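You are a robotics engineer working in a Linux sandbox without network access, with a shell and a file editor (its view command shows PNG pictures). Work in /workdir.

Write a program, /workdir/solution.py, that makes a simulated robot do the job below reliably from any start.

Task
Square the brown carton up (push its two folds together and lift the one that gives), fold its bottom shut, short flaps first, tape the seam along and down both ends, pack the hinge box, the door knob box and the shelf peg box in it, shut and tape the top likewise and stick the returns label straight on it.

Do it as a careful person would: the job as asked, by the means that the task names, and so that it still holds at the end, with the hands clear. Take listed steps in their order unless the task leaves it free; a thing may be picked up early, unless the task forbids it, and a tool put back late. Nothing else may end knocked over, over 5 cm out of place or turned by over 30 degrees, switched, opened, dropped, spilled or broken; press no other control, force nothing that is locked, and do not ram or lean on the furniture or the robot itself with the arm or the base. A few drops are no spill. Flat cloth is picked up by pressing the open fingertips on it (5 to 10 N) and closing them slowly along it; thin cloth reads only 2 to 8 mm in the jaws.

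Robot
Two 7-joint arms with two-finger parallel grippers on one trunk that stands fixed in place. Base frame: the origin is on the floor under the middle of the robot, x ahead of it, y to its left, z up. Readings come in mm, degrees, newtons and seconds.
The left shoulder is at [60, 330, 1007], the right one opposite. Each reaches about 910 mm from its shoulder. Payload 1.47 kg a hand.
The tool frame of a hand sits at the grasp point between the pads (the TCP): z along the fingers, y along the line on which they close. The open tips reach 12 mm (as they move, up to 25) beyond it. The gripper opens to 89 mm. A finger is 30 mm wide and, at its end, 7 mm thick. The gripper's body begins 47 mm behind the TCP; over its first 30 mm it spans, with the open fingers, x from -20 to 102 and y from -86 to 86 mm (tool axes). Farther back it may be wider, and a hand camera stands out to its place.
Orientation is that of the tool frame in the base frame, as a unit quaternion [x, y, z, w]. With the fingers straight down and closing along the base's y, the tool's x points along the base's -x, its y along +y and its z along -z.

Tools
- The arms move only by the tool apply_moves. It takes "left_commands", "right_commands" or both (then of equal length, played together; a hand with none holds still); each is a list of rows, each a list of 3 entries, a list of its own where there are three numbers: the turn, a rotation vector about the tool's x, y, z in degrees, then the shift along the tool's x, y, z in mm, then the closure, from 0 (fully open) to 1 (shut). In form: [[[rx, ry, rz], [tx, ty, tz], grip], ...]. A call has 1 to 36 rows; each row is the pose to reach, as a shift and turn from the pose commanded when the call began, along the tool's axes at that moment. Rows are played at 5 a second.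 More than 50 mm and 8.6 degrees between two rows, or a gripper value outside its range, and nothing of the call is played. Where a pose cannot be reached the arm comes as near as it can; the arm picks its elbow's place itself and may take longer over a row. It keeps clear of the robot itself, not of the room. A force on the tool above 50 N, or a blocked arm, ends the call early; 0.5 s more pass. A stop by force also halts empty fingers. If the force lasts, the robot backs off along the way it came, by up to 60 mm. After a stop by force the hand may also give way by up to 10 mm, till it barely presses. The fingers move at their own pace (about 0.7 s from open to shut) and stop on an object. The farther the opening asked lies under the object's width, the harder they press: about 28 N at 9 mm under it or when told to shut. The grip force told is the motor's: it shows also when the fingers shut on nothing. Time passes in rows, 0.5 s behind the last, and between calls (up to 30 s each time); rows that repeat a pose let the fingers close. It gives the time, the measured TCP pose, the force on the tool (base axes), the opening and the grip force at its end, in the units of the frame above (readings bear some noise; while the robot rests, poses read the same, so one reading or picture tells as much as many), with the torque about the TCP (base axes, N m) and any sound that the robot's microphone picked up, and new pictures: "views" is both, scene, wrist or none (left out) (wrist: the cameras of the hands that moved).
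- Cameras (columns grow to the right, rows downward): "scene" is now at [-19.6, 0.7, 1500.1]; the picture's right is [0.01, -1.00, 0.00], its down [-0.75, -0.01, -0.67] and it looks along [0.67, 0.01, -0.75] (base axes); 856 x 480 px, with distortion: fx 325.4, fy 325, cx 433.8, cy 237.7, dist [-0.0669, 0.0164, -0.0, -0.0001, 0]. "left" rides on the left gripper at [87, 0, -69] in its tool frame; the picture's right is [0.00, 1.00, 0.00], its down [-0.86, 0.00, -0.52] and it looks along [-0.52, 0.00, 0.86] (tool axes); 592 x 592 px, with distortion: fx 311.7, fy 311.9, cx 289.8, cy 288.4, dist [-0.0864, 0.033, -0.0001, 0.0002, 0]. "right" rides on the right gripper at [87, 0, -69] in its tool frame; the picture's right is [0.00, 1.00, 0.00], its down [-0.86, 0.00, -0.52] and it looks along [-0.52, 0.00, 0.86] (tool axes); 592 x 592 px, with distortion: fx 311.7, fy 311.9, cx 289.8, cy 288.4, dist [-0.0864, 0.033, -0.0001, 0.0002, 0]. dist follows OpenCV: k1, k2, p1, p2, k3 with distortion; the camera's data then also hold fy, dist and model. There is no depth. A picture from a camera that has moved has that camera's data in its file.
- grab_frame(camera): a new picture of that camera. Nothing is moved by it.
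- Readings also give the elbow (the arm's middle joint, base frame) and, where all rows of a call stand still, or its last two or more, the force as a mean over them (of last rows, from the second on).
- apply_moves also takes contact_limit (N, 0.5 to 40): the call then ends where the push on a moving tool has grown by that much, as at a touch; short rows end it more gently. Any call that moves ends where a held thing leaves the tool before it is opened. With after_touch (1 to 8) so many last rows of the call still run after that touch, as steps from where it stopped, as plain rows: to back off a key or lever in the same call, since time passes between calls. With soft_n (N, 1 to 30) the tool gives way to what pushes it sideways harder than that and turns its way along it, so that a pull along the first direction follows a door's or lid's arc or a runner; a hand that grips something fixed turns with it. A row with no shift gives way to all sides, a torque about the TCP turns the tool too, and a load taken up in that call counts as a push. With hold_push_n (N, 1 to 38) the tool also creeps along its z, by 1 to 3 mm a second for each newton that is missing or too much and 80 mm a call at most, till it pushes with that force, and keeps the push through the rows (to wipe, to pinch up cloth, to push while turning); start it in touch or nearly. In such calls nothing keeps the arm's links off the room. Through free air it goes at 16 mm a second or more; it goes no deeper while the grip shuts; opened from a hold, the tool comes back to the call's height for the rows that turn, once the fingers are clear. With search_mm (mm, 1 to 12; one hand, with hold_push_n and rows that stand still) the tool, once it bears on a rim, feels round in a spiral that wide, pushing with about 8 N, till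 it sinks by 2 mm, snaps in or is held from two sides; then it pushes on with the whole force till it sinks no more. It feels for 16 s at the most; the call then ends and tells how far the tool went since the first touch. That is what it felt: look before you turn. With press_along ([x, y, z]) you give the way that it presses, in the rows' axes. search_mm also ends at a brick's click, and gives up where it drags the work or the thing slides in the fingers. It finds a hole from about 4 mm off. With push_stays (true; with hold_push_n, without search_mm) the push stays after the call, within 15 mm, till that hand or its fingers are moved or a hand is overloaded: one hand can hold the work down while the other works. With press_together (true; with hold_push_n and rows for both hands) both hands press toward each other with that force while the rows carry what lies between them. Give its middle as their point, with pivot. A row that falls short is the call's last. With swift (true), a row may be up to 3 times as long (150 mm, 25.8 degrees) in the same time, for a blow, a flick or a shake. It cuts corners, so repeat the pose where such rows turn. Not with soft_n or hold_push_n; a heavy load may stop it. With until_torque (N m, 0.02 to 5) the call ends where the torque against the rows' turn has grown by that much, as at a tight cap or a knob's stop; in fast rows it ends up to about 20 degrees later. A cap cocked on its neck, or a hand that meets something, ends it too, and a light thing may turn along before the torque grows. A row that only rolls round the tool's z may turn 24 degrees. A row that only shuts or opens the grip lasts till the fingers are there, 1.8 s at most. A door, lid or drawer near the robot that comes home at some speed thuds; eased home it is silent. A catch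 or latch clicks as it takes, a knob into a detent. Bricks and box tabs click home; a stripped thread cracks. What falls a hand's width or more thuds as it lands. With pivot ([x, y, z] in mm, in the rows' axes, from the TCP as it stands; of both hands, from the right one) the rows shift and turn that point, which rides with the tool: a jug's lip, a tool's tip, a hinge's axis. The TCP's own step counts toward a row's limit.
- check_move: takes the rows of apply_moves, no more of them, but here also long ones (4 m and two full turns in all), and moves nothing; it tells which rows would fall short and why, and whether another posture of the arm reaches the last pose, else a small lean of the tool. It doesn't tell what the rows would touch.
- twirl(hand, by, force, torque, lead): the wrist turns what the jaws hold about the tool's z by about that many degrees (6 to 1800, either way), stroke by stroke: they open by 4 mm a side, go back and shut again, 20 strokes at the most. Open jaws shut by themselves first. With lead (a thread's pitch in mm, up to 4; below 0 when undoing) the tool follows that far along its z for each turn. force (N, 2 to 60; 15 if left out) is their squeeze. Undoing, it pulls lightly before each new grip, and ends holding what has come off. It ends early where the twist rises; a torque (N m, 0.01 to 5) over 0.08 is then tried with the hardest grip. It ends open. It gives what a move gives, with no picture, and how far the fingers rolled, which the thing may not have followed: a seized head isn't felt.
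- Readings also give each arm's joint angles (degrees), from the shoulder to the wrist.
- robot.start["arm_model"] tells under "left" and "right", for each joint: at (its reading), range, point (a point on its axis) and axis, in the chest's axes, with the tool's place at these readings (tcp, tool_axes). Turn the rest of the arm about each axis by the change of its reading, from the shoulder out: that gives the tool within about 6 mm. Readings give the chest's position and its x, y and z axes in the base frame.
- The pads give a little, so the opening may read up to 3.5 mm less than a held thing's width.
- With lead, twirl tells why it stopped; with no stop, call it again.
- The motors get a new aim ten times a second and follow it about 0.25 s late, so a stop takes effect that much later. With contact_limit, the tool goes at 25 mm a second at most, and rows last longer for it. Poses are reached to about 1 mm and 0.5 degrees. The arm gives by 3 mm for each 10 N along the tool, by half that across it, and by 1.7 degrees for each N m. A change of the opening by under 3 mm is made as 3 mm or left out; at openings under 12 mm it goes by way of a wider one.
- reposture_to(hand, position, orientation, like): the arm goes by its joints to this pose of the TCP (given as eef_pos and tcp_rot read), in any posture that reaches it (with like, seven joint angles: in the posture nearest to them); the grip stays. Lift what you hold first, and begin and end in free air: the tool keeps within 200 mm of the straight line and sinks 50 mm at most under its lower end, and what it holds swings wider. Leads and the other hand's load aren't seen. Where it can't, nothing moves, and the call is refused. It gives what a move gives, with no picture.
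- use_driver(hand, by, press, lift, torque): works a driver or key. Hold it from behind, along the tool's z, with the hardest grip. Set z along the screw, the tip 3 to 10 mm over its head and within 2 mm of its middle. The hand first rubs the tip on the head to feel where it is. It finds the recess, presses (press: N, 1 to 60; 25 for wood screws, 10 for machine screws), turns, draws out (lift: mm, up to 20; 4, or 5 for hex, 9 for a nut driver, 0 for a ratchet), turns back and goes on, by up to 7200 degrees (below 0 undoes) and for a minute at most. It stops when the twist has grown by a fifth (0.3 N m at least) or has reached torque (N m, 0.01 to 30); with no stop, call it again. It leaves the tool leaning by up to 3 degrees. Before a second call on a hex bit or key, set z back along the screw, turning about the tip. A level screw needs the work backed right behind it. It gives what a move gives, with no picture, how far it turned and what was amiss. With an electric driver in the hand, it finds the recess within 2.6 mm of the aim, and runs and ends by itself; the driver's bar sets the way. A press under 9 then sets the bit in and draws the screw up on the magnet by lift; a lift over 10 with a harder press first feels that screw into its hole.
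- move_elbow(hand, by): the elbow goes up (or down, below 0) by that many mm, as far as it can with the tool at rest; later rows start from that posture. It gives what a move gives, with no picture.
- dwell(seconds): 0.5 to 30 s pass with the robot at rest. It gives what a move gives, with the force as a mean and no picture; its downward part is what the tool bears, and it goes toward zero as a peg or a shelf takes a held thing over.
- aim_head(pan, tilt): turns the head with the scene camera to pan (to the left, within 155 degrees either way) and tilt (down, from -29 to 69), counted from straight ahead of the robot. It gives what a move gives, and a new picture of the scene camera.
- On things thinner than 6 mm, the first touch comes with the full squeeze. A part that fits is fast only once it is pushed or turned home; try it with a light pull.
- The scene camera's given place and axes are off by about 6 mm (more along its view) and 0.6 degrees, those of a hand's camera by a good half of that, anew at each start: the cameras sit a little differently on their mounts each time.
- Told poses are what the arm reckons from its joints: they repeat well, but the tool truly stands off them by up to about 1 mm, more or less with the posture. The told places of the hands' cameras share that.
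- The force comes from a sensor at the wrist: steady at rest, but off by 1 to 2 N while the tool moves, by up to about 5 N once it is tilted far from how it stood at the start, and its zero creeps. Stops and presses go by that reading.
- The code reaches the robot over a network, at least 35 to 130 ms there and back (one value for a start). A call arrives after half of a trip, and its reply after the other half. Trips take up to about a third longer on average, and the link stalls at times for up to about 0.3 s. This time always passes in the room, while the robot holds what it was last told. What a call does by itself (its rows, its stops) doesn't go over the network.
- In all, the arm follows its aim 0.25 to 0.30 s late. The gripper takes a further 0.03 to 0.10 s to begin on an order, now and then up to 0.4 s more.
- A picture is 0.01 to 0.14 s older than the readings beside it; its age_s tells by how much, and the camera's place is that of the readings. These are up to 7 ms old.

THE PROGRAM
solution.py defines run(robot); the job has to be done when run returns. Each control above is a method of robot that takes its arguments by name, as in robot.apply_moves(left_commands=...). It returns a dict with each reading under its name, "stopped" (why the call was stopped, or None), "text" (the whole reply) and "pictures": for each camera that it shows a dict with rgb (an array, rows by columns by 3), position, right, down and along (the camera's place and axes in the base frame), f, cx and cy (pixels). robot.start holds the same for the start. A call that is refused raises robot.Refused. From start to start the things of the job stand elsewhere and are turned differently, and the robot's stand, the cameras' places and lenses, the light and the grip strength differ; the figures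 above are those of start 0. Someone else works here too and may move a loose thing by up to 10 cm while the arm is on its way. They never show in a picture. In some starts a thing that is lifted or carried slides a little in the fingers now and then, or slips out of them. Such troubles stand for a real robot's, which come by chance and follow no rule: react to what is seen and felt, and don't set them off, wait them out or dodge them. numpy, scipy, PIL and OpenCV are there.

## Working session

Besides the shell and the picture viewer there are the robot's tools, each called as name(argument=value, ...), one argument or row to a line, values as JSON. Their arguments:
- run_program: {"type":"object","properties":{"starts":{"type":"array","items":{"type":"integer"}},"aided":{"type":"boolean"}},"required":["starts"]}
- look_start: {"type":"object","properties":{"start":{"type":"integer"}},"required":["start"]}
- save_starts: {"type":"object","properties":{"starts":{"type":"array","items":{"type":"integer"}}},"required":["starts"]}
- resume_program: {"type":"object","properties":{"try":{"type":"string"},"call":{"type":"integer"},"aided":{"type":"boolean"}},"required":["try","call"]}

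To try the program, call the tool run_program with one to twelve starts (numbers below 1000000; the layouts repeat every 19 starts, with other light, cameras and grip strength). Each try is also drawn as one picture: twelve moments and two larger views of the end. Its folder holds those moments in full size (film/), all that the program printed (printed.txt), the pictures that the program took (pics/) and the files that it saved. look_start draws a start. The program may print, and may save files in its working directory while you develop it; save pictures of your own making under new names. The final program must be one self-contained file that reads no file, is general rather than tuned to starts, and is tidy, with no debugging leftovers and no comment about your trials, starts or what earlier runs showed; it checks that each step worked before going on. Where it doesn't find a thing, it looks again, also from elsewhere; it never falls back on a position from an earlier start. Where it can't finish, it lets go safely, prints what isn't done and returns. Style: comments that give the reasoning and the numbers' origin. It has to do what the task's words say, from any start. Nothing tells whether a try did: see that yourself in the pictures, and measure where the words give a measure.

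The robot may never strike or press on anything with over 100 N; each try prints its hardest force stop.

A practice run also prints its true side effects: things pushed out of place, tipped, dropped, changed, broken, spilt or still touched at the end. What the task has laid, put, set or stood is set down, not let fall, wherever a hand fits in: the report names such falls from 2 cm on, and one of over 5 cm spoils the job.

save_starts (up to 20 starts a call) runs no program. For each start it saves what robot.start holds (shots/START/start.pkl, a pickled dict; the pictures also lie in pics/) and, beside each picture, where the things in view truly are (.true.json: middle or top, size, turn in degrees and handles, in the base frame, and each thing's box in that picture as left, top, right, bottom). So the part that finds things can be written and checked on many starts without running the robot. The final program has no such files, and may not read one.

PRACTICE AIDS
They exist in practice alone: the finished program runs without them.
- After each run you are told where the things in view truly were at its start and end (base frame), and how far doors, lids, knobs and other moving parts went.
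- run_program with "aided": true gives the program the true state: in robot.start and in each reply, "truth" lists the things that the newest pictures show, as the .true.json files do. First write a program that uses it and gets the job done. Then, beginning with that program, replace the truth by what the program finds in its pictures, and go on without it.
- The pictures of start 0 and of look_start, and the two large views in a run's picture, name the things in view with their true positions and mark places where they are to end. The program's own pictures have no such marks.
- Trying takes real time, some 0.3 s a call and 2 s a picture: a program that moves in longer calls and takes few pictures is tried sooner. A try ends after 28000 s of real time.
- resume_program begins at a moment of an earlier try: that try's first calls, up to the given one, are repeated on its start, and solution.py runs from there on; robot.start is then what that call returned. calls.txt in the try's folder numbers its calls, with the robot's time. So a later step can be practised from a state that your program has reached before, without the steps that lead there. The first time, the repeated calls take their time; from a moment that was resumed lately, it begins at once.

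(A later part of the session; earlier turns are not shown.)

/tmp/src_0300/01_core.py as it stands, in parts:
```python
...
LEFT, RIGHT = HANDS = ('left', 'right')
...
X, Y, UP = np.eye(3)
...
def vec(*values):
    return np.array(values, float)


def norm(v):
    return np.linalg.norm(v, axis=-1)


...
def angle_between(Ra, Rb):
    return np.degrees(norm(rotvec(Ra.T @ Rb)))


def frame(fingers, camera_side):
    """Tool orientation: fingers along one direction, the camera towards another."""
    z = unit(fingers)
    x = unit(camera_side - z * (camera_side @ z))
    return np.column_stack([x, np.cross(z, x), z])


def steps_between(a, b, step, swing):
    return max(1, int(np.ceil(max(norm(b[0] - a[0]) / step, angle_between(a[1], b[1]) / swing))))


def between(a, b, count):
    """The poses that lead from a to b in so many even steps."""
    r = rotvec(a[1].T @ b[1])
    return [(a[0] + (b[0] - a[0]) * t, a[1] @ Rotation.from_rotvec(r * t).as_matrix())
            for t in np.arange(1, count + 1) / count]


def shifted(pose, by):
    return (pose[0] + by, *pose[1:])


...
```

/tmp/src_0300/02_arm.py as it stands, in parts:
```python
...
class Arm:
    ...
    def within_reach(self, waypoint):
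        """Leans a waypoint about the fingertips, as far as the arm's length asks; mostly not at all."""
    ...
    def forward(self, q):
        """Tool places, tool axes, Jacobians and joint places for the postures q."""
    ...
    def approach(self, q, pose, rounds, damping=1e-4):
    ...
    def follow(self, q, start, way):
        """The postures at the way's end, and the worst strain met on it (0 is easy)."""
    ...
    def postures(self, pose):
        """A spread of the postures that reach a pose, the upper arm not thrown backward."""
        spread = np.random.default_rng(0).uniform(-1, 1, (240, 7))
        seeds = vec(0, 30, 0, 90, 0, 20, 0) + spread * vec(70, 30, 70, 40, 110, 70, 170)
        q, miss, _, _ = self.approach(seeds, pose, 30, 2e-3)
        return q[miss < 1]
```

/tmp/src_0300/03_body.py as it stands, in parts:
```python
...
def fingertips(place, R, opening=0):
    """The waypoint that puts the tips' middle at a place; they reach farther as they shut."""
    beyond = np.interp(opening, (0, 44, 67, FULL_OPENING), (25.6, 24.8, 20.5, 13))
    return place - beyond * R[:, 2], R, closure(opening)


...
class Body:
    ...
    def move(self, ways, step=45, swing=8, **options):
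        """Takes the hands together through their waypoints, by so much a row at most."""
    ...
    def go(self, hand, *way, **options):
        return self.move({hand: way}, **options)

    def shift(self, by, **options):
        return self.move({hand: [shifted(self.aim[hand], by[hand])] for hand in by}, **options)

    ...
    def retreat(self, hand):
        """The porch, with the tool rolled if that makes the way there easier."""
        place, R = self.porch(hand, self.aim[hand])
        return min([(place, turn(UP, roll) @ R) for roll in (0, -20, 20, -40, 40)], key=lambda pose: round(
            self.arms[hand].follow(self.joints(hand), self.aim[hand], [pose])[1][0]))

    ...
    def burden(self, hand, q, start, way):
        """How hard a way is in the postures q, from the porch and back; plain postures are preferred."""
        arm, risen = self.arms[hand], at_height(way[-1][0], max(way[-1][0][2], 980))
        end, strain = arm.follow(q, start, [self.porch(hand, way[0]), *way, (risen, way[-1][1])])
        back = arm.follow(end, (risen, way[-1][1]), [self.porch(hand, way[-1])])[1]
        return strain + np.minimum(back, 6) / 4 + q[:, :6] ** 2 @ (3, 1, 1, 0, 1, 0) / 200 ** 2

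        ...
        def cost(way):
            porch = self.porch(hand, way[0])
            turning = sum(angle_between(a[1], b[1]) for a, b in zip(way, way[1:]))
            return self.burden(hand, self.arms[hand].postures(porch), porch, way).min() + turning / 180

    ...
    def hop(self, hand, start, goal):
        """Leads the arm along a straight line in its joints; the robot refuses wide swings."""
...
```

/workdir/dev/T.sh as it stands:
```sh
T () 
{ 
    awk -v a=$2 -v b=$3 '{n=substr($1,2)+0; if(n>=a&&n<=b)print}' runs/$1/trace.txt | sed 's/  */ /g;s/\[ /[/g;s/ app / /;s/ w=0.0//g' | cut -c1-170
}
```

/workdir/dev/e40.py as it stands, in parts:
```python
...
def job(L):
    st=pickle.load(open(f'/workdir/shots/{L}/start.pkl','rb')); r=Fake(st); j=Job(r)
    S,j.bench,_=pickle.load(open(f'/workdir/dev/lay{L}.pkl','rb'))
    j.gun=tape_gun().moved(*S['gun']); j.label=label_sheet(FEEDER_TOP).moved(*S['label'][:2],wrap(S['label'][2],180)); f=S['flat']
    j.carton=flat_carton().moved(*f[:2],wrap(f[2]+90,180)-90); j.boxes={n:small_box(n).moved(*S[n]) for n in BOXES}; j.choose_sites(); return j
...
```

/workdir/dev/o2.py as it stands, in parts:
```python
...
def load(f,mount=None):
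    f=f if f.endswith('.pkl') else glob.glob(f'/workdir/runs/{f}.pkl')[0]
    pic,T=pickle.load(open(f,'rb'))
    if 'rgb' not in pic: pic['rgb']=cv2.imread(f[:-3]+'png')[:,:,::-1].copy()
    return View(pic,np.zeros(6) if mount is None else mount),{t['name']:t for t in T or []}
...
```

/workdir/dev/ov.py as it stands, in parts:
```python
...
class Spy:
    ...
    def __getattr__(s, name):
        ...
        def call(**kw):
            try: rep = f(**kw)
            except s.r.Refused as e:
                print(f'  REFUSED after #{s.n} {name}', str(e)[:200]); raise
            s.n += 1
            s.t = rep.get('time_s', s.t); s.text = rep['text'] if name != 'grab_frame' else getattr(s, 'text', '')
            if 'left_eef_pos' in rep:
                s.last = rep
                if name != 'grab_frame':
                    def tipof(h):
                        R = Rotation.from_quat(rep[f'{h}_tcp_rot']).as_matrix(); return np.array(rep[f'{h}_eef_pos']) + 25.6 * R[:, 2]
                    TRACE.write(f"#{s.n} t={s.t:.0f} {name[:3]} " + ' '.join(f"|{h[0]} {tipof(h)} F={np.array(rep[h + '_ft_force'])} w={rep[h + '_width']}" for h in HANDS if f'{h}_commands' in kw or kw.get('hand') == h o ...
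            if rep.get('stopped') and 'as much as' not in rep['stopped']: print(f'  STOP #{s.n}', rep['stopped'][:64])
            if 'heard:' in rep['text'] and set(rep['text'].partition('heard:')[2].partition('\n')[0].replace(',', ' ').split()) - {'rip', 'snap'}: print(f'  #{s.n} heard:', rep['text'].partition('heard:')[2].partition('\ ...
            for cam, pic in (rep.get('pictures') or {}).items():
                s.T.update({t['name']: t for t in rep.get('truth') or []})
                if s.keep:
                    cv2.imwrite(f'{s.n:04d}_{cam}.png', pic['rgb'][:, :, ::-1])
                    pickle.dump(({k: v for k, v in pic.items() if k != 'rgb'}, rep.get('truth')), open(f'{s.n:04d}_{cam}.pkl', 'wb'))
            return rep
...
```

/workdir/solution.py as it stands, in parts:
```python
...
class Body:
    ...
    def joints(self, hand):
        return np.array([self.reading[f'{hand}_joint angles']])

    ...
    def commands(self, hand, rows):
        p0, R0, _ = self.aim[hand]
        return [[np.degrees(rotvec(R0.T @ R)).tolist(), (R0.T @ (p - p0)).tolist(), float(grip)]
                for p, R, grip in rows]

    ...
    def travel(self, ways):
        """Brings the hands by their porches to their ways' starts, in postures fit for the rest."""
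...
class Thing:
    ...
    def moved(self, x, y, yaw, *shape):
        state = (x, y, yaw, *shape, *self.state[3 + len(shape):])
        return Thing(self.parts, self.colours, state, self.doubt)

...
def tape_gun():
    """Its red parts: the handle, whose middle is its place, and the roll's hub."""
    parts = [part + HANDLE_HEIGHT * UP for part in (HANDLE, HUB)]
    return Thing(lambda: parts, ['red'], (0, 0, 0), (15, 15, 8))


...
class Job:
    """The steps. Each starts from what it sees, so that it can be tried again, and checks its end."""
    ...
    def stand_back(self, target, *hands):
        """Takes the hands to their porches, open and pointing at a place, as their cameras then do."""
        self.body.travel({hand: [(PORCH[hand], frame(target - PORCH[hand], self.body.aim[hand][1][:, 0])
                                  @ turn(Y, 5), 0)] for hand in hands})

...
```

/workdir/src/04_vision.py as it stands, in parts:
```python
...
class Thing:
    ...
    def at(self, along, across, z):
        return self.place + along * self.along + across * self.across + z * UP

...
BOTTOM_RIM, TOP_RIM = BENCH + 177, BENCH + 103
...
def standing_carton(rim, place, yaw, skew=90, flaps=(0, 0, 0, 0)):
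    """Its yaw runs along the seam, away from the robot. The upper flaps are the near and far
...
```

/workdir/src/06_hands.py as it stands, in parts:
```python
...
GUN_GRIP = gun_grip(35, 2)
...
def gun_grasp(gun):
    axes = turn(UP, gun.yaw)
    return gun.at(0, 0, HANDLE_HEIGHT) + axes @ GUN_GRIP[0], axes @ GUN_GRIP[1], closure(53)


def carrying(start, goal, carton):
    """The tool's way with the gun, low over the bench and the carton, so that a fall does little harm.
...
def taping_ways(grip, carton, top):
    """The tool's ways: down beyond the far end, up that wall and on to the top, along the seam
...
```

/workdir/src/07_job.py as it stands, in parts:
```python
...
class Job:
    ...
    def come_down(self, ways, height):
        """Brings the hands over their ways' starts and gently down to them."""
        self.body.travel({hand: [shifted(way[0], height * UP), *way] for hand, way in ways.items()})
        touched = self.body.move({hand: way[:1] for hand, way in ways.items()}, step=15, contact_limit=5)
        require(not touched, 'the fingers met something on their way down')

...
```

```bash
cd /workdir; cat > dev/e41.py <<'E'
exec(open('/workdir/dev/e40.py').read().split("if __name__")[0])
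np.set_printoptions(precision=1,suppress=True,linewidth=200)
def track(arm,q,start,way):
    out=[]
    for a,b in zip([start,*way],way):
        q,s=arm.follow(q,a,[b]); pts=arm.forward(q)[3]; out.append((q[0].round().astype(int),round(s[0],1),(pts[0,3]-arm.shoulder).round().astype(int)))
    return out
for L in map(int,sys.argv[1:]):
    j=job(L); b=j.body; arm=b.arms[RIGHT]; s=j.sites['taping']
    c=standing_carton(TOP_RIM,s.place,s.yaw); T=sum(taping_ways(GUN_GRIP,c,TOP_RIM+2),[]); g=gun_grasp(j.gun)
    old=T[:-1]
    porch=b.porch(RIGHT,T[0]); porch=(porch[0]+70*UP,porch[1]); Q=arm.postures(porch); cost=b.burden(RIGHT,Q,porch,old); i=cost.argmin()
    print(L,s.state,'free',cost[i].round(1)); t=track(arm,Q[i:i+1],porch,T)
    for k in (0,4,10,14,18,20,22,23,24,25,26): print('   ',k,*t[k])
    way=[shifted(g,170*UP),g,*carrying(g,T[0],c)[::2],*T,*carrying(T[-1],g,c)[::2]]
    porch=b.porch(RIGHT,way[0]); Q=arm.postures(porch); cost=b.burden(RIGHT,Q,porch,way); i=cost.argmin()
    print(L,'single',cost[i].round(1)); t=track(arm,Q[i:i+1],porch,way)
    for k in (1,9,13,19,23,27,29,31,32,33,34,35,38,42): print('   ',k-9,*t[k])
E
python3 dev/e41.py 15 14 0; cat runs/080_start53/log.txt | cut -c1-260
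```

```text
15 [ 533. -266.  -55.] free 4.1
    0 [104 -54 -67 113  97 -56  10] 0.0 [ 103 -207  188]
    4 [107 -66 -73 109 106 -54   7] 0.0 [ 124 -235  134]
    10 [100 -43 -59 136  93 -51  41] 0.0 [  77 -171  231]
    14 [122   9 -49 138 103 -54  79] 0.0 [ -9  87 284]
    18 [122  21 -45 135 108 -51  81] 1.6 [-43 139 260]
    20 [121  25 -46 140 104 -47  90] 2.1 [-49 153 251]
    22 [119  31 -38 125 117 -53  79] 2.9 [-62 177 231]
    23 [119  30 -36 119 120 -57  73] 2.8 [-59 174 234]
    24 [118  28 -36 116 122 -59  69] 2.7 [-57 171 237]
    25 [119  15 -38 113 121 -65  60] 1.8 [-28 118 272]
    26 [102 -47 -58 124  99 -58  26] 0.0 [  85 -180  222]
15 single 3.7
    -8 [ -35   39    1  108   97   31 -132] 0.0 [ 185 -129  194]
    0 [-26 -15  23 134  54  16  86] 0.0 [-17  31 296]
    4 [-27  -5  20 132  61  28  85] 0.0 [ 29   5 296]
    10 [-19 -28  33 149  62  10  96] 0.0 [-82  58 280]
    14 [-18 -77  81 156  54  23 147] 1.6 [-253  138   74]
    18 [-17 -83  89 154  53  25 155] 2.1 [-263  135   38]
    20 [-19 -79  95 156  58  18 153] 2.1 [-255  145   50]
    22 [-15 -88  92 147  50  33 165] 3.4 [-270  125    6]
    23 [-14 -90  87 143  46  38 166] 3.6 [-271  124    5]
    24 [-15 -90  84 141  44  41 166] 3.6 [-270  124    7]
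    25 [-16 -84  71 140  41  45 159] 2.5 [-264  129   45]
    26 [-24 -30  30 143  51  18 100] 1.3 [-86  68 277]
    29 [  2 -11  -7 142  85  10  -1] 0.7 [ -5  -6 298]
    33 [ -15   33  -23  111   96   41 -122] 0.0 [188 -71 219]
14 [ 533. -206.  -51.] free 4.6
    0 [101 -25 -79 107 132 -33  -7] 0.0 [  73 -102  270]
    4 [112 -42 -90 105 136 -36  -9] 0.0 [ 121 -162  219]
    10 [ 63 -14 -33 127 131 -23  18] 1.1 [ 14 -37 295]
    14 [ 57  11  23 132  98 -64  79] 0.3 [ 39  98 278]
    18 [ 61  21  23 130  96 -71  84] 1.7 [ 53 140 257]
    20 [ 60  22  22 134  91 -70  90] 1.9 [ 61 146 252]
    22 [ 66  31  25 120  97 -77  85] 3.1 [ 56 183 228]
    23 [ 68  31  26 114 100 -80  80] 3.2 [ 51 185 227]
    24 [ 68  30  27 111 101 -81  77] 3.4 [ 48 184 229]
    25 [ 63  19  29 108 107 -79  66] 2.3 [ 39 136 262]
    26 [ 55 -11 -33 113 155 -28 -14] 0.6 [ 15 -29 296]
14 single 4.0
    -8 [ -35   36    6  113  104   26 -138] 0.0 [ 180 -118  205]
    0 [-29 -15  33 133  54  15  89] 0.0 [-15  41 294]
    4 [-30  -5  30 131  62  25  88] 0.0 [ 32  12 296]
    10 [-21 -27  43 147  64  10  98] 0.0 [-80  70 278]
    14 [-18 -78  83 150  54  24 148] 1.6 [-254  139   69]
    18 [-17 -84  89 148  53  27 156] 2.2 [-263  136   33]
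    20 [-19 -81  95 150  57  20 154] 2.3 [-257  145   40]
    22 [-15 -89  91 142  50  34 165] 3.7 [-269  127    3]
    23 [-15 -90  87 138  46  39 166] 3.9 [-269  127    3]
    24 [-15 -90  85 136  44  42 166] 3.8 [-269  128    6]
    25 [-17 -84  73 134  41  45 160] 2.7 [-263  132   47]
    26 [-26 -30  38 141  52  18 103] 1.3 [-85  77 275]
    29 [  0 -11   4 142  85   8   5] 0.9 [ -5   3 298]
    33 [ -16   28  -15  117  100   33 -125] 0.0 [173 -62 234]
0 [ 605. -170.  -35.] free 2.2
    0 [ 12   7  -5 111  50  22  80] 0.0 [ 85  13 285]
    4 [  7  16  -6 106  56  38  84] 0.0 [130  11 267]
    10 [ 19  -6   1 133  55  10  84] 0.4 [ 19   7 297]
    14 [ 29  -3  43 150  79 -45  85] 0.0 [  1  41 295]
    18 [ 32   9  46 149  75 -61  90] 0.0 [ 50  76 283]
    20 [ 30  15  43 152  66 -64  96] 0.0 [ 78  87 274]
    22 [ 40  21  47 144  78 -73  92] 1.0 [ 81 120 260]
    23 [ 42  19  50 141  84 -73  87] 0.9 [ 68 116 265]
    24 [ 42  17  52 138  88 -73  83] 0.7 [ 60 110 270]
    25 [ 32  -2  55 131 105 -56  63] 0.0 [ -8  46 294]
    26 [ 132  -21 -108   91  165  -33  -44] 476.3 [116 -55 269]
0 single 1.6
    -8 [   1   42  -35  115  114   46 -130] 0.0 [227 -26 190]
    0 [ 39   8 -35 110  56  25  77] 0.0 [ 84  30 284]
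    4 [ 32  19 -34 105  65  44  80] 0.0 [131  46 263]
    10 [ 48  -7 -28 134  46   7  90] 0.9 [ 24 -10 297]
    14 [-13 -38  77 159  51 -14 125] 0.0 [-155   90  238]
    18 [-18 -45  91 159  54 -15 132] 0.9 [-181  116  206]
    20 [-31 -36 100 160  49 -27 135] 1.6 [-130  137  230]
    22 [-13 -64  98 155  67   0 137] 1.4 [-249  109  121]
    23 [ -7 -75  91 154  64  13 141] 0.0 [-275   86   77]
    24 [ -5 -78  87 153  60  18 142] 0.0 [-280   77   65]
    25 [ -5 -75  70 150  54  27 136] 0.0 [-272   74   94]
    26 [-22  -8  35 125  51  19  87] 0.0 [ 12  28 296]
    29 [-22  -1  23 131  66  18  14] 0.0 [ 46   3 294]
    33 [ -38   28   10  116   95   24 -127] 0.0 [ 148 -105  236]
[0] #0   found [ 573 -638   10]0.82 [ 629 -292  -87]0.74 [661   9  14]0.89 [537  29 -88]0.64 [570 173 -37]0.70 [ 736  160 -181]0.94
  sites [ 593 -280  -82] [ 557 -206  -80] [ 533 -266  -55] [ 554 -178    0]
[1] #15   drag #18 blue [534.  31. -89.]->[498.  31. -89.]
  again #36 blue m=0.47 [524.8  31.  -86.7] moved 27
  drag #40 blue [526.  31. -86.]->[502.  31. -86.]
  again #57 blue m=0.48 [512.9  31.8 -82.2] moved 10
[2] #73   drag #78 card [ 629. -292.  -87.]->[ 593. -280.  -82.]
[3] #116 [4] #135 [5] #152 [6] #172 [7] #195 [8] #288   see #310 m=0.65 [ 555 -180    0   93   84   84   85   88] d=81/48 err [-0.3 -0.1 -0.4] th=93 [1, -1, 0, 0] z=772 tilt=90
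[9] #310 [10] #332 [11] #361 [12] #386   packed -29/z744/t6 24/z745/t7 -5/z778/t3
[13] #413 [14] #427   hops #428+8 l [  21  -20  -18  126   52   72 -160] -> [-55 -24  62  98  21  94 165] strain 6.9
[15] #450   hops #451+1 l [-38 -24  31 122  61  86 121] -> [-48 -31  50 109  34  82 147] strain 6.8
  STOP #499 stopped in row 7 (left hand): the held thing left the tool; the 
  trouble #526 [ 574. -192.  848.] [397. -38. 958.]  [[ 26.  66.  18.  47.  29.  69. -29.]] [[-23. -69.  86. 152.  26.  18. 175.]]
Trouble in shutting and taping the top: the right hand fell short of its aim
  stock #560 [ 573 -640   10]0.83
[15] #560 [16] #570 [17] #595 The carton is packed, taped and labelled.
end wall 1674
```

```bash
cd /workdir; cat > dev/e42.py <<'E'
exec(open('/workdir/dev/e40.py').read().split("if __name__")[0])
np.set_printoptions(precision=1,suppress=True,linewidth=200)
def terms(arm,q,start,way):
    way=[arm.within_reach(p) for p in way]; W=np.zeros((len(q),5)); mid=None
    for k,(a,b) in enumerate(zip([start,*way],way)):
        for pose in between(a,b,steps_between(a,b,40,8)):
            q,miss,JJ,pts=arm.approach(q,pose,3)
            room=np.minimum(q-arm.low,arm.high-q).min(1); ag=np.sqrt(np.abs(np.linalg.eigvalsh(JJ)[:,0])); el=pts[:,3]-arm.shoulder
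            W=np.maximum(W,np.c_[miss,100-room,(1-ag)*100,300-el[:,2],-arm.side*el[:,1]])
        if k==MID: mid=q.copy()
    W[:,1]=100-W[:,1]; W[:,2]=100-W[:,2]; W[:,3]=300-W[:,3]
    return q,mid,W
for L in map(int,sys.argv[1:]):
    j=job(L); b=j.body; arm=b.arms[RIGHT]; s=j.sites['taping']
    c=standing_carton(TOP_RIM,s.place,s.yaw); T=sum(taping_ways(GUN_GRIP,c,TOP_RIM+2),[]); g=gun_grasp(j.gun)
    way=[shifted(g,170*UP),g,*carrying(g,T[0],c)[::2],*T,*carrying(T[-1],g,c)[::2]]; MID=9+23
    porch=b.porch(RIGHT,way[0]); Q=arm.postures(porch); cost=b.burden(RIGHT,Q,porch,way)
    q,mid,W=terms(arm,Q,porch,way); print(L,'cost Q mid | miss room agil elbz elbin'); seen=[]
    for i in cost.argsort():
        if cost[i]>30: break
        if any(np.abs(mid[i]-m).max()<10 for m in seen): continue
        seen.append(mid[i]); print('  ',cost[i].round(1),Q[i].round().astype(int),mid[i].round().astype(int),W[i])
    print('  real elbow',arm.forward(np.array([[-23,-69,86,152,26,18,175.]]))[3][0,3]-arm.shoulder)
E
python3 dev/e42.py 15 14 10 8 3
```

```text
15 cost Q mid | miss room agil elbz elbin
   3.7 [-28 -26   3 130  48  52 -73] [-14 -90  87 143  46  38 166] [  0.1   9.4  12.4   4.8 145.2]
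   4.0 [ -5 -27 -15 132  37  46 -66] [-14 -82  87 145  36  34 173] [  0.3   2.2   8.5  44.1 141.4]
   4.5 [-70 -32  33 128  65  68 -83] [ -15 -100   86  142   57   46  159] [  1.5  16.3  12.4 -48.5 207.4]
   6.9 [ 110   32 -147  128   65   68  -83] [165 100 -94 142  57  46 159] [  1.6   9.8  12.2 -48.7 207.6]
  real elbow [-230.1  154.5  108.4]
14 cost Q mid | miss room agil elbz elbin
   4.0 [-32 -27   8 132  49  49 -70] [-15 -90  87 138  46  39 166] [  0.1   8.8  11.4   3.2 144.7]
   6.3 [ -6 -28 -13 133  35  42 -61] [-14 -80  88 139  33  33 175] [  2.    0.    7.9  52.4 140.6]
   19.0 [  89  -57  -56  103  126  -63 -171] [102  29 -14 113 113 -65  74] [  7.9   0.    6.6  52.2 187. ]
  real elbow [-230.1  154.5  108.4]
10 cost Q mid | miss room agil elbz elbin
   4.2 [-31 -25   4 129  49  56 -78] [-16 -90  87 141  46  39 166] [  0.1   8.5  12.9   5.  149. ]
   4.4 [ -6 -26 -15 130  39  50 -71] [-15 -81  88 142  35  34 174] [  0.2   1.    9.4  45.7 145.2]
   4.9 [-80 -34  39 126  68  76 -88] [ -17 -100   86  140   57   47  159] [  0.7  15.7  15.2 -51.5 210.2]
   7.0 [ 110   30 -148  127   64   71  -86] [163  99 -94 140  55  46 160] [  0.5   6.3  17.3 -43.6 198.7]
  real elbow [-230.1  154.6  108.4]
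8 cost Q mid | miss room agil elbz elbin
   3.3 [-34 -24   5 128  50  60 -81] [-18 -88  88 145  49  34 162] [  0.1  13.2  14.7  12.1 169.1]
   3.6 [-11 -25 -13 129  41  53 -75] [-17 -80  88 146  39  29 169] [  0.1   5.9  11.4  50.6 163.4]
   8.7 [ 22 -33 -38 131  20  45 -60] [162  96 -93 144  57  40 156] [  4.4   5.6  10.7 -25.9 204.3]
  real elbow [-230.1  154.6  108.4]
3 cost Q mid | miss room agil elbz elbin
   6.8 [ 14 -32 -29 134  20  37 -50] [-16 -68  94 151  72   6 128] [  3.7  25.2   5.4  90.  146.9]
   9.1 [ 54 -59 -55 133 -40  44  -7] [-16 -62  93 153  59   1 138] [  4.4  23.4   5.7  34.6 154.7]
   14.1 [ 55 -61 -55 132 -42  45  -5] [-15 -59  91 155  43  -2 151] [  7.   22.1   5.7  27.9 161.3]
   29.5 [ 59 -64 -56 132 -47  48  -2] [-14 -56  84 158  13  -3 174] [ 14.4   0.    4.3  10.5 178.1]
  real elbow [-230.2  154.5  108.3]
```

```bash
cd /workdir; cat > dev/e43.py <<'E'
exec(open('/workdir/dev/e42.py').read().split("for L in map")[0])
rng=np.random.default_rng(1)
for L in map(int,sys.argv[1:]):
  j=job(L); b=j.body; arm=b.arms[RIGHT]; s=j.sites['taping']; b.load[RIGHT]=20
  for rim in (TOP_RIM,BOTTOM_RIM):
   for k in range(3):
    d=rng.uniform(-1,1,3)*(15,15,4)*(k>0)
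    c=standing_carton(rim,s.place+vec(*d[:2],0),s.yaw+d[2]); T=sum(taping_ways(GUN_GRIP,c,rim+2),[]); g=gun_grasp(j.gun); out=[]
    way=[shifted(g,170*UP),g,*carrying(g,T[0],c)[::2],*T,*carrying(T[-1],g,c)[::2]]
    porch=b.porch(RIGHT,way[0]); Q=arm.postures(porch); cost=b.burden(RIGHT,Q,porch,way); i=cost.argmin()
    q=arm.follow(Q[i:i+1],porch,way[:2])[0]; MID=7+23; low=[*carrying(g,T[0],c)[::2],*T]
    print(L,rim,d.round(),'low',arm.follow(q,g,low)[1].round(1),terms(arm,q,g,low)[1][0].round().astype(int),end=' | ')
    for way in (T,T[:-1]):
      MID=23; porch=b.porch(RIGHT,T[0]); Q=arm.postures(porch); cost=b.burden(RIGHT,Q,porch,way); i=cost.argmin()
      q,mid,W=terms(arm,Q[i:i+1],porch,T); ret=arm.follow(q,T[-1],carrying(T[-1],g,c))[1][0]
      print(cost[i].round(1),mid[0].round().astype(int),'ret',ret.round(1),end=' | ')
    print()
E
(python3 dev/e43.py 15 14 3 > /tmp/a.txt &  python3 dev/e43.py 10 8 13 > /tmp/b.txt; wait; cat /tmp/a.txt /tmp/b.txt | sed 's/  */ /g')
```

```text
15 823 [ 0. 0. -0.] low [3.6] [-14 -90 87 143 47 39 165] | 3.9 [-14 -86 87 144 42 36 169] ret 1.1 | 4.4 [119 30 -36 119 120 -57 73] ret 124.3 | 
15 823 [13. -6. -1.] low [3.7] [-17 -89 88 143 48 37 164] | 3.7 [ 56 28 32 122 98 -80 84] ret 125.9 | 3.8 [ 56 28 32 122 98 -80 84] ret 125.9 | 
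15 823 [10. -3. 0.] low [3.3] [-15 -89 88 144 48 37 164] | 3.6 [-15 -85 88 145 43 34 167] ret 0.9 | 4.0 [ 54 28 36 123 97 -82 85] ret 125.8 | 
15 897 [-0. 0. 0.] low [2.3] [-15 -85 76 141 37 42 163] | 2.4 [ 70 17 19 116 108 -78 70] ret 125.7 | 2.6 [ 70 17 19 116 108 -78 70] ret 125.7 | 
15 897 [-5. 9. -2.] low [3.2] [-18 -86 76 136 36 44 164] | 3.0 [ 76 20 12 111 110 -78 68] ret 126.1 | 3.3 [ 76 20 12 111 110 -78 68] ret 126.1 | 
15 897 [ -1. -11. -1.] low [2.3] [-15 -85 76 141 37 42 162] | 2.3 [ 69 16 18 117 108 -77 70] ret 125.3 | 2.5 [ 69 16 18 117 108 -77 70] ret 125.3 | 
14 823 [-0. -0. 0.] low [3.9] [-15 -90 87 138 46 39 166] | 4.3 [-15 -85 88 139 41 36 170] ret 1.4 | 4.6 [ 68 31 26 114 100 -80 80] ret 1.2 | 
14 823 [-7. -0. 4.] low [2.2] [ -7 -91 87 144 49 38 163] | 2.5 [ -7 -87 88 145 44 36 166] ret 0.8 | 3.9 [ -7 -90 87 144 48 38 164] ret 0.5 | 
14 823 [14. 7. 0.] low [3.9] [-18 -90 88 137 48 38 164] | 4.3 [ 71 30 20 113 100 -77 79] ret 1.7 | 4.5 [ 71 30 20 113 100 -77 79] ret 1.7 | 
14 897 [-0. -0. 0.] low [2.5] [-16 -85 77 135 38 43 163] | 2.7 [-15 -82 77 135 34 41 166] ret 0.9 | 3.5 [ 76 22 16 109 107 -78 67] ret 2.0 | 
14 897 [ 0. -12. 1.] low [1.7] [-13 -84 76 139 37 41 162] | 1.8 [-12 -83 76 139 35 40 164] ret 0.6 | 2.9 [ 72 19 21 114 106 -78 69] ret 2.6 | 
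14 897 [8. 3. 3.] low [1.1] [-11 -83 77 140 38 39 161] | 1.3 [-11 -83 77 140 37 38 162] ret 0.3 | 2.7 [ 72 18 21 115 105 -77 68] ret 2.8 | 
3 823 [-0. 0. -0.] low [6.8] [-16 -68 94 151 72 6 128] | 4.8 [ 22 29 66 139 75 -81 82] ret 291.2 | 2.5 [ 35 20 52 140 79 -71 85] ret 301.3 | 
3 823 [-13. 4. 3.] low [2.3] [ -9 -61 92 157 62 0 135] | 2.2 [ 19 28 72 145 75 -82 84] ret 290.1 | 2.0 [ 35 16 54 145 80 -69 88] ret 297.9 | 
3 823 [ 3. -7. 3.] low [19.4] [-10 -54 85 162 31 -8 158] | 2.8 [ 86 8 -1 148 81 -56 91] ret 293.6 | 1.9 [ 28 15 58 147 77 -68 88] ret 298.7 | 
3 897 [0. 0. 0.] low [0.8] [ -6 -57 70 154 15 7 163] | 0.8 [ -9 -63 76 152 40 10 144] ret 0.0 | 1.7 [ -7 -58 71 154 20 7 159] ret 0.0 | 
3 897 [-11. 10. 1.] low [0.4] [ -3 -58 70 155 18 8 161] | 0.4 [ -5 -62 74 154 35 10 148] ret 0.0 | 1.3 [ -3 -59 70 155 20 8 160] ret 0.0 | 
3 897 [ 9. -9. 2.] low [0.2] [ -2 -56 67 159 21 3 154] | 0.2 [ -2 -56 68 159 25 4 151] ret 0.0 | 1.0 [ -2 -55 65 159 15 3 159] ret 0.0 | 
10 823 [ 0. 0. -0.] low [4.] [-16 -89 87 141 45 39 167] | 4.3 [119 32 -37 116 123 -57 70] ret 269.3 | 4.6 [119 32 -37 116 123 -57 70] ret 269.3 | 
10 823 [13. -6. -1.] low [4.1] [-19 -89 88 141 47 37 165] | 3.8 [ 61 29 27 118 99 -79 82] ret 270.5 | 3.9 [ 61 29 27 118 99 -79 82] ret 270.5 | 
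10 823 [10. -3. 0.] low [3.7] [-17 -89 88 142 47 37 165] | 3.9 [ 59 29 31 120 98 -80 83] ret 270.4 | 4.1 [ 59 29 31 120 98 -80 83] ret 270.4 | 
10 897 [-0. 0. 0.] low [2.7] [-17 -85 76 138 36 42 164] | 2.7 [ 73 19 15 113 108 -77 68] ret 270.2 | 3.0 [ 73 19 15 113 108 -77 68] ret 270.2 | 
10 897 [-5. 9. -2.] low [3.6] [-20 -85 77 134 35 45 166] | 3.3 [ 77 23 11 107 110 -78 66] ret 270.5 | 3.7 [ 77 23 11 107 110 -78 66] ret 270.5 | 
10 897 [ -1. -11. -1.] low [2.6] [-17 -85 76 139 36 43 163] | 2.6 [ 71 18 16 114 108 -78 69] ret 270.2 | 2.8 [ 71 18 16 114 108 -78 69] ret 270.2 | 
8 823 [-0. -0. 0.] low [3.2] [-18 -88 88 145 49 34 162] | 3.3 [ 55 26 32 124 97 -79 84] ret 235.3 | 3.2 [ 54 26 33 124 96 -79 84] ret 235.4 | 
8 823 [-7. -0. 4.] low [1.6] [ -9 -83 88 152 45 30 164] | 1.6 [ -9 -83 88 152 45 30 164] ret 0.2 | 2.8 [ 47 24 44 133 95 -81 88] ret 234.6 | 
8 823 [14. 7. 0.] low [3.2] [-21 -87 89 143 50 32 160] | 3.6 [-20 -84 89 144 46 30 163] ret 0.3 | 3.3 [ 60 26 24 122 97 -75 82] ret 236.1 | 
8 897 [-0. -0. 0.] low [1.9] [-18 -82 76 142 37 37 161] | 2.0 [-17 -81 76 142 36 36 162] ret 0.0 | 2.1 [ 64 16 21 118 105 -75 69] ret 236.4 | 
8 897 [ 0. -12. 1.] low [1.3] [-14 -79 75 146 33 34 162] | 1.4 [-14 -79 75 146 34 34 162] ret 0.0 | 1.5 [ 49 14 37 124 103 -77 71] ret 236.8 | 
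8 897 [8. 3. 3.] low [1.2] [-12 -77 75 147 32 31 162] | 1.3 [-12 -77 75 147 32 31 162] ret 0.0 | 1.5 [ 54 13 33 124 103 -75 71] ret 236.5 | 
13 823 [-0. 0. -0.] low [1.8] [-10 -71 91 156 60 10 143] | 1.8 [-10 -72 91 156 62 11 141] ret 0.0 | 2.1 [ 27 22 61 142 82 -77 87] ret 111.1 | 
13 823 [-13. 4. 3.] low [1.2] [ -2 -73 90 160 64 12 140] | 1.3 [ -2 -73 90 160 65 12 140] ret 0.0 | 1.7 [ 33 15 58 148 85 -72 90] ret 102.8 | 
13 823 [ 3. -7. 3.] low [1.3] [ -5 -66 90 161 65 5 136] | 1.5 [ -5 -66 90 161 64 4 137] ret 0.0 | 1.5 [ 26 13 62 150 82 -70 90] ret 102.8 | 
13 897 [0. 0. 0.] low [0.3] [ -3 -63 69 157 22 13 160] | 0.3 [ -3 -63 69 157 21 13 161] ret 0.0 | 1.3 [ -3 -65 70 156 26 14 157] ret 0.0 | 
13 897 [-11. 10. 1.] low [0.] [ 1 -65 69 158 24 15 160] | 0.0 [ 1 -65 69 158 24 15 159] ret 0.0 | 1.0 [ 0 -67 70 157 29 16 156] ret 0.0 | 
13 897 [ 9. -9. 2.] low [0.] [ 1 -64 68 161 30 11 151] | 0.0 [ 1 -64 67 161 30 11 151] ret 0.0 | 0.9 [ 2 -62 64 162 19 9 158] ret 0.0 | 
```

```bash
cd /workdir; cat > dev/mkx1.py <<'E'
exec(open('/workdir/dev/e40.py').read().split("if __name__")[0])
import glob
D={}
for L in range(19):
    j=job(L); D[L]=(j.gun.state.tolist(),j.sites['taping'].state.tolist())
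s=''.join(open(f).read() for f in sorted(glob.glob('/workdir/src/0*.py')))
s+=f'\nD={D!r}\n'+open('/workdir/dev/'+sys.argv[1]).read()
open('/workdir/solution.py','w').write(s)
E
cat > dev/x50.py <<'E'
import sys,time
np.set_printoptions(precision=1, suppress=True, linewidth=200)
sys.stdout=open('log.txt','w',buffering=1)
def run(robot):
    j=Job(robot); b=j.body; arm=b.arms[RIGHT]
    j.stand_back(vec(620,-150,720),*HANDS)
    L=15; gun=tape_gun().moved(*D[L][0]); s=D[L][1]; g=gun_grasp(gun)
    c=standing_carton(TOP_RIM,vec(*s[:2],0),s[2]); T=sum(taping_ways(GUN_GRIP,c,TOP_RIM+2),[])
    up=shifted(g,170*UP)
    b.travel({RIGHT:[up,g,*carrying(g,T[0],c)[::2],*T,*carrying(T[-1],g,c)[::2]]})
    print(b.joints(RIGHT))
    way=[g,*carrying(g,T[0],c)[::3],*T]
    t=time.time(); r=robot.check_move(right_commands=b.commands(RIGHT,[(*p[:2],.5) for p in way])); print(time.time()-t,r.keys(),r['text'])
    # fly it in the air, 250 higher, is not the same; so only the check here
    for dz in (0,74):
      c=standing_carton(TOP_RIM+dz,vec(605,-170,0),-35); T=sum(taping_ways(GUN_GRIP,c,TOP_RIM+2+dz),[]); way=[g,*carrying(g,T[0],c)[::3],*T]
      r=robot.check_move(right_commands=b.commands(RIGHT,[(*p[:2],.5) for p in way])); print(r['text'])
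E
python3 dev/mkx1.py x50.py
```

```text
(no output)
```

run_program(
  starts=[15],
)

```text
start 15: the program ran to its end; ended at 13 s after 10 calls; force stops 0; side effects: none; picture: runs/081_start15/film.png
truly, at the start (base frame, mm): brown carton middle [625.0, -217.0, 722.0], turned -87.0 degrees; hinge box middle [535.0, 29.0, 738.0], turned -89.0 degrees; brown carton inside top [581.0, -219.0, 798.0], turned -87.0 degrees; door knob box middle [569.0, 175.0, 739.0], turned -37.0 degrees; shelf peg box middle [736.0, 162.0, 735.0], turned -1.0 degrees; returns label middle [660.0, 10.0, 795.0], turned -76.0 degrees; brown carton left bottom flap middle [539.0, -186.0, 728.0], turned to 0.0 degrees (shut 90.0, open 0.0); brown carton front bottom flap middle [536.0, -221.0, 722.0], turned to 0.0 degrees (shut 90.0, open 0.0); brown carton back bottom flap middle [544.0, -371.0, 731.0], turned to 0.0 degrees (shut 90.0, open 0.0); brown carton left wall middle [623.0, -182.0, 728.0], turned to 2.0 degrees (shut 90.0, open 0.0); brown carton back wall middle [632.0, -367.0, 731.0], turned to 178.0 degrees (shut 90.0, open 0.0); brown carton left top flap middle [708.0, -178.0, 728.0], turned to 0.0 degrees (shut 90.0, open 0.0); brown carton front top flap middle [714.0, -213.0, 722.0], turned to 0.0 degrees (shut 90.0, open 0.0); label feeder middle [686.0, 16.0, 757.0], turned -76.0 degrees; brown carton back top flap middle [721.0, -362.0, 731.0], turned to 0.0 degrees (shut 90.0, open 0.0)
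truly, at the end (base frame, mm): brown carton middle [625.0, -217.0, 722.0], turned -87.0 degrees; hinge box middle [535.0, 29.0, 738.0], turned -89.0 degrees; brown carton inside top [581.0, -219.0, 798.0], turned -87.0 degrees; door knob box middle [569.0, 175.0, 739.0], turned -37.0 degrees; shelf peg box middle [736.0, 162.0, 735.0], turned -1.0 degrees; returns label middle [660.0, 10.0, 795.0], turned -76.0 degrees; red tape gun middle [662.0, -606.0, 749.0], turned 10.0 degrees; brown carton right wall middle [634.0, -402.0, 724.0], turned to 2.0 degrees (shut 90.0, open 0.0); brown carton right bottom flap middle [549.0, -406.0, 724.0], turned to -0.0 degrees (shut 90.0, open 0.0); brown carton right top flap middle [719.0, -398.0, 724.0], turned to -0.0 degrees (shut 90.0, open 0.0); brown carton back wall middle [632.0, -367.0, 731.0], turned to 178.0 degrees (shut 90.0, open 0.0); brown carton back bottom flap middle [544.0, -371.0, 731.0], turned to 0.0 degrees (shut 90.0, open 0.0); brown carton back top flap middle [721.0, -362.0, 731.0], turned to 0.0 degrees (shut 90.0, open 0.0)
truly, parts that move: brown carton left bottom flap turns from 90 (shut) to 0 (open) degrees: 0 at the start, 0 to 0 on the way, 0 at the end; brown carton front bottom flap turns from 90 (shut) to 0 (open) degrees: 0 at the start, 0 to 0 on the way, 0 at the end; brown carton back bottom flap turns from 90 (shut) to 0 (open) degrees: 0 at the start, 0 to 0 on the way, 0 at the end; brown carton left wall turns from 90 (shut) to 0 (open) degrees: 2 at the start, 2 to 2 on the way, 2 at the end; brown carton back wall turns from 90 (shut) to 0 (open) degrees: 178 at the start, 178 to 178 on the way, 178 at the end; brown carton left top flap turns from 90 (shut) to 0 (open) degrees: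 0 at the start, 0 to 0 on the way, 0 at the end; brown carton front top flap turns from 90 (shut) to 0 (open) degrees: 0 at the start, 0 to 0 on the way, 0 at the end; brown carton back top flap turns from 90 (shut) to 0 (open) degrees: 0 at the start, 0 to 0 on the way, 0 at the end
```

```bash
cd /workdir; cat runs/081_start15/log.txt | cut -c1-1500
```

```text
[[ -28.8   18.3   -6.9  113.1   73.5   34.8 -103.5]]
1.7254774570465088 dict_keys(['stopped', 'text', 'every row is in reach', 'pictures']) every row is in reach
every row is in reach
every row is in reach
```

```bash
cd /workdir; . dev/T.sh; T 080_start53 505 527; for s in 46 10 52; do echo == $s; grep -A3 -E "^\[15\]|\[15\] #" runs/080_start$s/log.txt | cut -c1-330 | head -14; done; grep -n "526\b" runs/080_start53/calls.txt | cut -c1-400
```

```text
#505 t=944 rep |l [453. 137.8 1127.3] F=[0. 0. -0.2] w=34.0 |r [546.7 -249.4 1016.1] F=[-0.3 0.3 7.3] w=22.0
#506 t=946 rep |l [447. 136.1 1123.4] F=[-0.3 0.5 -0.1] w=34.0 |r [546.7 -249.4 1016.1] F=[-0.2 0.3 7.3] w=22.0
#507 t=947 rep |l [444. 134. 1111.8] F=[-0.2 0.3 0.1] w=34.0 |r [546.7 -249.3 1016.1] F=[0.1 0.7 7.2] w=22.0
#508 t=950 |l [563.1 -206.4 890.9] F=[-0.1 0.6 0.2] |r [546.1 -249.6 1016.2] F=[-0.4 1.1 7.7] w=22.0
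#509 t=953 |l [563.9 -206.6 843.7] F=[-0.2 0.4 0. ] |r [546.1 -249.6 1016.2] F=[-0.1 0.7 7.6] w=22.0
#510 t=954 |l [563.6 -206.4 838.1] F=[-0.2 0.4 0.1] |r [546.1 -249.6 1016.2] F=[0. 0.7 7.7] w=22.0
#511 t=955 |l [563.5 -206.6 833.1] F=[-0.3 0.3 0.1] |r [546.1 -249.6 1016.2] F=[-0.2 0.8 7.9] w=22.0
#512 t=956 |l [563.8 -206.7 830.7] F=[-1. 1.1 2.7] |r [546.1 -249.6 1016.2] F=[-0.1 0.8 7.5] w=22.0
#513 t=957 |l [563.9 -206.6 829.5] F=[-2.2 2.4 6.7] |r [546.2 -249.5 1016.1] F=[0. 0.8 7.5] w=22.0
#514 t=958 |l [563.9 -206.6 829.2] F=[-2.9 3.3 9.3] |r [546. -249.5 1016. ] F=[0.3 0.8 7.4] w=22.0
#515 t=958 |l [563.9 -206.6 829.2] F=[-3.2 3.6 9.9] |r [546. -249.4 1016. ] F=[0. 0.6 7.1] w=22.0
#516 t=966 |l [564. -206.7 829.1] F=[-3.1 3. 9.8] |r [442.1 -80.5 986.1] F=[0.2 -0.7 4.5] w=22.4
#517 t=970 |l [564.2 -206.8 829.1] F=[-3.1 3.3 9.9] |r [409.9 -26.4 954.2] F=[-0.1 0.4 -4.2] w=22.0
#518 t=971 |l [564.2 -206.8 829.2] F=[-3.1 3.2 10. ] |r [411.3 -29.9 954.5] F=[-0.1 0.5 -4.1] w=22.0
#519 t=972 |l [564.2 -206.8 829.2] F=[-3.1 3.1 10. ] |r [413.3 -32.3 954.7] F=[-0.2 0.4 -4.1] w=22.0
#520 t=973 |l [564.2 -206.9 829.2] F=[-3.1 3. 10. ] |r [414.8 -35.2 954.3] F=[0. 0.4 -4.2] w=22.0
#521 t=974 |l [564.2 -206.9 829.2] F=[-2.9 3.1 9.9] |r [416.2 -38. 954.5] F=[-0.2 0.7 -4.2] w=22.0
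#522 t=975 |l [564.2 -206.9 829.2] F=[-2.8 3. 9.7] |r [417.6 -39.4 954.5] F=[-1.5 2.4 -3.2] w=22.0
#523 t=976 |l [564.3 -207. 829.2] F=[-2.8 2.6 9.7] |r [418.3 -40. 954.4] F=[-1.9 3. -3.5] w=22.0
#524 t=976 |l [564.4 -207.1 829.2] F=[-2.4 2.1 9.4] |r [418.5 -40.5 954.4] F=[-2.7 3.8 -2.7] w=22.0
#525 t=977 |l [564.6 -207.3 829.2] F=[-1.7 1.4 9.4] |r [419.1 -41.4 954.5] F=[-3.3 4.4 -2.6] w=22.0
#526 t=979 |l [564.7 -207.4 829.2] F=[-1.6 1.4 9.3] |r [419. -41.8 945.6] F=[-2.6 4.7 -2.6] w=22.0
== 46
[13] #383 [14] #399 [15] #419   see #437 m=0.58 [ 556 -277  -58   93   96   78   89   83] d=2/-1 err [ 1.3  0.9 -0. ] th=92 [90, 90, 90, 87] z=772 tilt=90
  grip #452 [30.3 10.9] pitch 62.0 twist 0.2
  trouble #474 [ 597. -205.  847.] [409. -62. 990.]  [[ 15.  76.  53.  44.  -8.  62. -16.]] [[-27. -62.  76. 142.  15.  37. 174.]]
Trouble in shutting and taping the top: the right hand fell short of its aim
--
[15] #512   hops #523+4 l [ 38 -28 -30 132  50  54 -72] -> [-56 -38  54 109  40  84 154] strain 7.6
  see #541 m=0.56 [ 557 -277  -58   93   95   79   88   78] d=2/-4 err [ 1.6  0.9 -0. ] th=92 [90, 90, 90, 90] z=772 tilt=90
  STOP #568 stopped in row 2 (left hand): the held thing left the tool; the 
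  trouble #597 [ 449.  150. 1128.] [421. -56. 946.]  [[ -8. -29.   8. 134.  63.  69. -61.]] [[-28. -65.  89. 154.  26.   9. 174.]]
--
[15] #627 [16] #637 [17] #662 The carton is packed, taped and labelled.
end wall 1924
== 10
[15] #445   hops #446+1 l [ -6 -20   6 122  52  77 128] -> [-48 -31  50 110  34  82 148] strain 6.1
  again #472 red m=0.74 [ 588.5 -686.8   11.4] moved 17
  STOP #496 stopped in row 2 (left hand): the held thing left the tool; the 
  trouble #522 [ 570. -184.  847.] [392. -27. 969.]  [[ 28.  66.  13.  46.  34.  73. -31.]] [[-22. -70.  85. 150.  26.  20. 174.]]
--
[15] #556   hops #567+4 l [ 32 -25 -25 130  50  60 -72] -> [-48 -33  51 110  34  80 159] strain 6.9
  trouble #632 [ 575. -189.  848.] [397. -34. 966.]  [[ 25.  65.  18.  47.  29.  69. -29.]] [[-22. -69.  85. 151.  23.  18. 176.]]
Trouble in shutting and taping the top: the right hand fell short of its aim
  stock #666 [ 590 -688   13]0.87
[15] #666   see #692 m=0.62 [ 538 -266  -57   91   95   71   86   83] d=1/-4 err [-0.5  2.3  0.5] th=92 [90, 90, 90, 90] z=772 tilt=90
  trouble #744 [ 450.  150. 1130.] [406. -49. 945.]  [[ 23. -29. -16. 134.  50.  59. -53.]] [[-25. -66.  88. 154.  25.  13. 175.]]
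Trouble in shutting and taping the top: the right hand fell short of its aim
  stock #774 [ 591 -688   13]0.88
[15] #774 [16] #784 [17] #809 The carton is packed, taped and labelled.
== 52
[13] #330 [14] #343 [15] #367   hops #368+1 l [  4 -20  -1 123  48  72 132] -> [-47 -31  50 110  34  81 149] strain 6.5
  grip #397 [33.4  1.8] pitch 49.5 twist 0.1
  trouble #433 [ 584. -155.  847.] [391. -12. 970.]  [[ 23.  66.  18.  45.  28.  75. -27.]] [[-22. -67.  84. 149.  20.  19. 176.]]
Trouble in shutting and taping the top: the right hand fell short of its aim
--
[15] #467   see #472 m=0.80 [ 551 -229  -54   93   83   78   86   84] d=8/0 err [-0.4  2.8  0.5] th=92 [90, 90, 90, 90] z=772 tilt=90
  see #493 m=0.59 [ 550 -230  -54   93   95   78   88   87] d=1/-4 err [-1.2  1.4  0.8] th=92 [90, 90, 90, 90] z=772 tilt=90
  STOP #506 stopped in row 12 (right hand): the held thing left the tool; th
  trouble #506 [ 510. -158.  852.] [ 587. -508.  860.] Trouble in shutting and taping the top: the right hand lost what it carried
--
[15] #530   hops #557+1 r [-12 -29   0 130  -1  48   2] -> [-35 -33  19 138  40  32 -39] strain 46.7
  trouble #605 [ 450.  151. 1126.] [401. -22. 950.]  [[ 20. -30. -13. 135.  49.  57. -51.]] [[-24. -64.  88. 152.  22.  10. 176.]]
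Trouble in shutting and taping the top: the right hand fell short of its aim
  stock #635 [ 580 -594   14]0.84
278:278 526.2 s reposture_to
526:526 978.9 s apply_moves
```

```bash
cd /workdir; cat > dev/x51.py <<'E'
import sys,time,pickle
np.set_printoptions(precision=1, suppress=True, linewidth=200)
sys.stdout=open('log.txt','w',buffering=1)
def run(robot):
    j=Job(robot); b=j.body; arm=b.arms[RIGHT]; data=[]
    key=np.array(robot.start['left_eef_pos']+robot.start['right_eef_pos'])
    L=min(KEYS,key=lambda k:norm(KEYS[k]-key)); print('L',L)
    j.stand_back(vec(620,-150,720),*HANDS)
    gun=tape_gun().moved(*D[L][0]); s=D[L][1]; g=shifted(gun_grasp(gun),70*UP)
    for rim in (TOP_RIM,BOTTOM_RIM):
        c=standing_carton(rim,vec(*s[:2],0),s[2]-2); T=sum(taping_ways(GUN_GRIP,c,rim+2),[])
        R = frame(0.3 * c.along - c.across - 1.1 * UP, c.along); left=fingertips(c.at(-30, 58, rim + 8), R)
        single=[shifted(g,100*UP),g,*carrying(g,T[0],c)[::2]]
        for route,pre in (('single',single),('porch',[])):
            way=[*pre,*T[:-1]]; porch=b.porch(RIGHT,way[0]); Q=arm.postures(porch); cost=b.burden(RIGHT,Q,porch,way); mid=arm.follow(Q,porch,way[:len(pre)+23])[0]; seen=[]
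            for i in cost.argsort():
                if cost[i]>12 or len(seen)>=(2 if pre else 4): break
                if any(np.abs(mid[i]-m).max()<25 for m in seen) or abs(Q[i][0])>135: continue
                seen.append(mid[i]); log=[]; bad=''
                try:
                    j.stand_back(vec(620,-150,720),LEFT)
                    with suppress(Shortfall): b.move({RIGHT:[b.retreat(RIGHT)]})
                    b.hop(RIGHT,b.joints(RIGHT)[0],Q[i]); b.go(RIGHT,porch)
                    for k,p in enumerate(way):
                        if k==len(pre)+11: b.travel({LEFT:[shifted(left,50*UP),left]}); b.go(LEFT,left)
                        try: b.go(RIGHT,p[:2],step=20,swing=5)
                        except Shortfall: bad+=f' S{k-len(pre)}'
                        log.append((k-len(pre),p[:2],b.joints(RIGHT)[0],norm(b.pose(RIGHT)[0]-p[0]),angle_between(b.pose(RIGHT)[1],p[1])))
                    b.shift({LEFT:100*UP})
                except (Trouble,robot.Refused) as e: bad+=str(e)[:60]
                data.append((L,rim,route,Q[i],porch,log)); pickle.dump(data,open('data.pkl','wb'))
                if len(log)==len(way):
                    A=np.array([l[2] for l in log]); print(rim,route,cost[i].round(1),'pred',mid[i].round().astype(int),'real',A[len(pre)+22].round().astype(int),'room',np.minimum(A-arm.low,arm.high-A).min().round(),'err',np.array([l[3:] for l in log]).max(0),bad)
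                else: print(rim,route,bad)
E
python3 - <<'E'
import pickle,numpy as np
K={L:pickle.load(open(f'/workdir/shots/{L}/start.pkl','rb')) for L in range(19)}
K={L:s['left_eef_pos']+s['right_eef_pos'] for L,s in K.items()}
print(K[0],K[1],K[3])
open('/workdir/dev/x51.py','a').write('KEYS={k:np.array(v) for k,v in '+repr({k:list(map(float,v)) for k,v in K.items()})+'.items()}\n')
E
python3 dev/mkx1.py x51.py
```

```text
[446.8, 120.2, 1004.5, 404.5, -225.4, 1047.6] [433.5, 162.6, 1021.9, 387.5, -253.4, 1065.6] [453.1, 94.6, 994.1, 410.8, -212.7, 1064.9]
```

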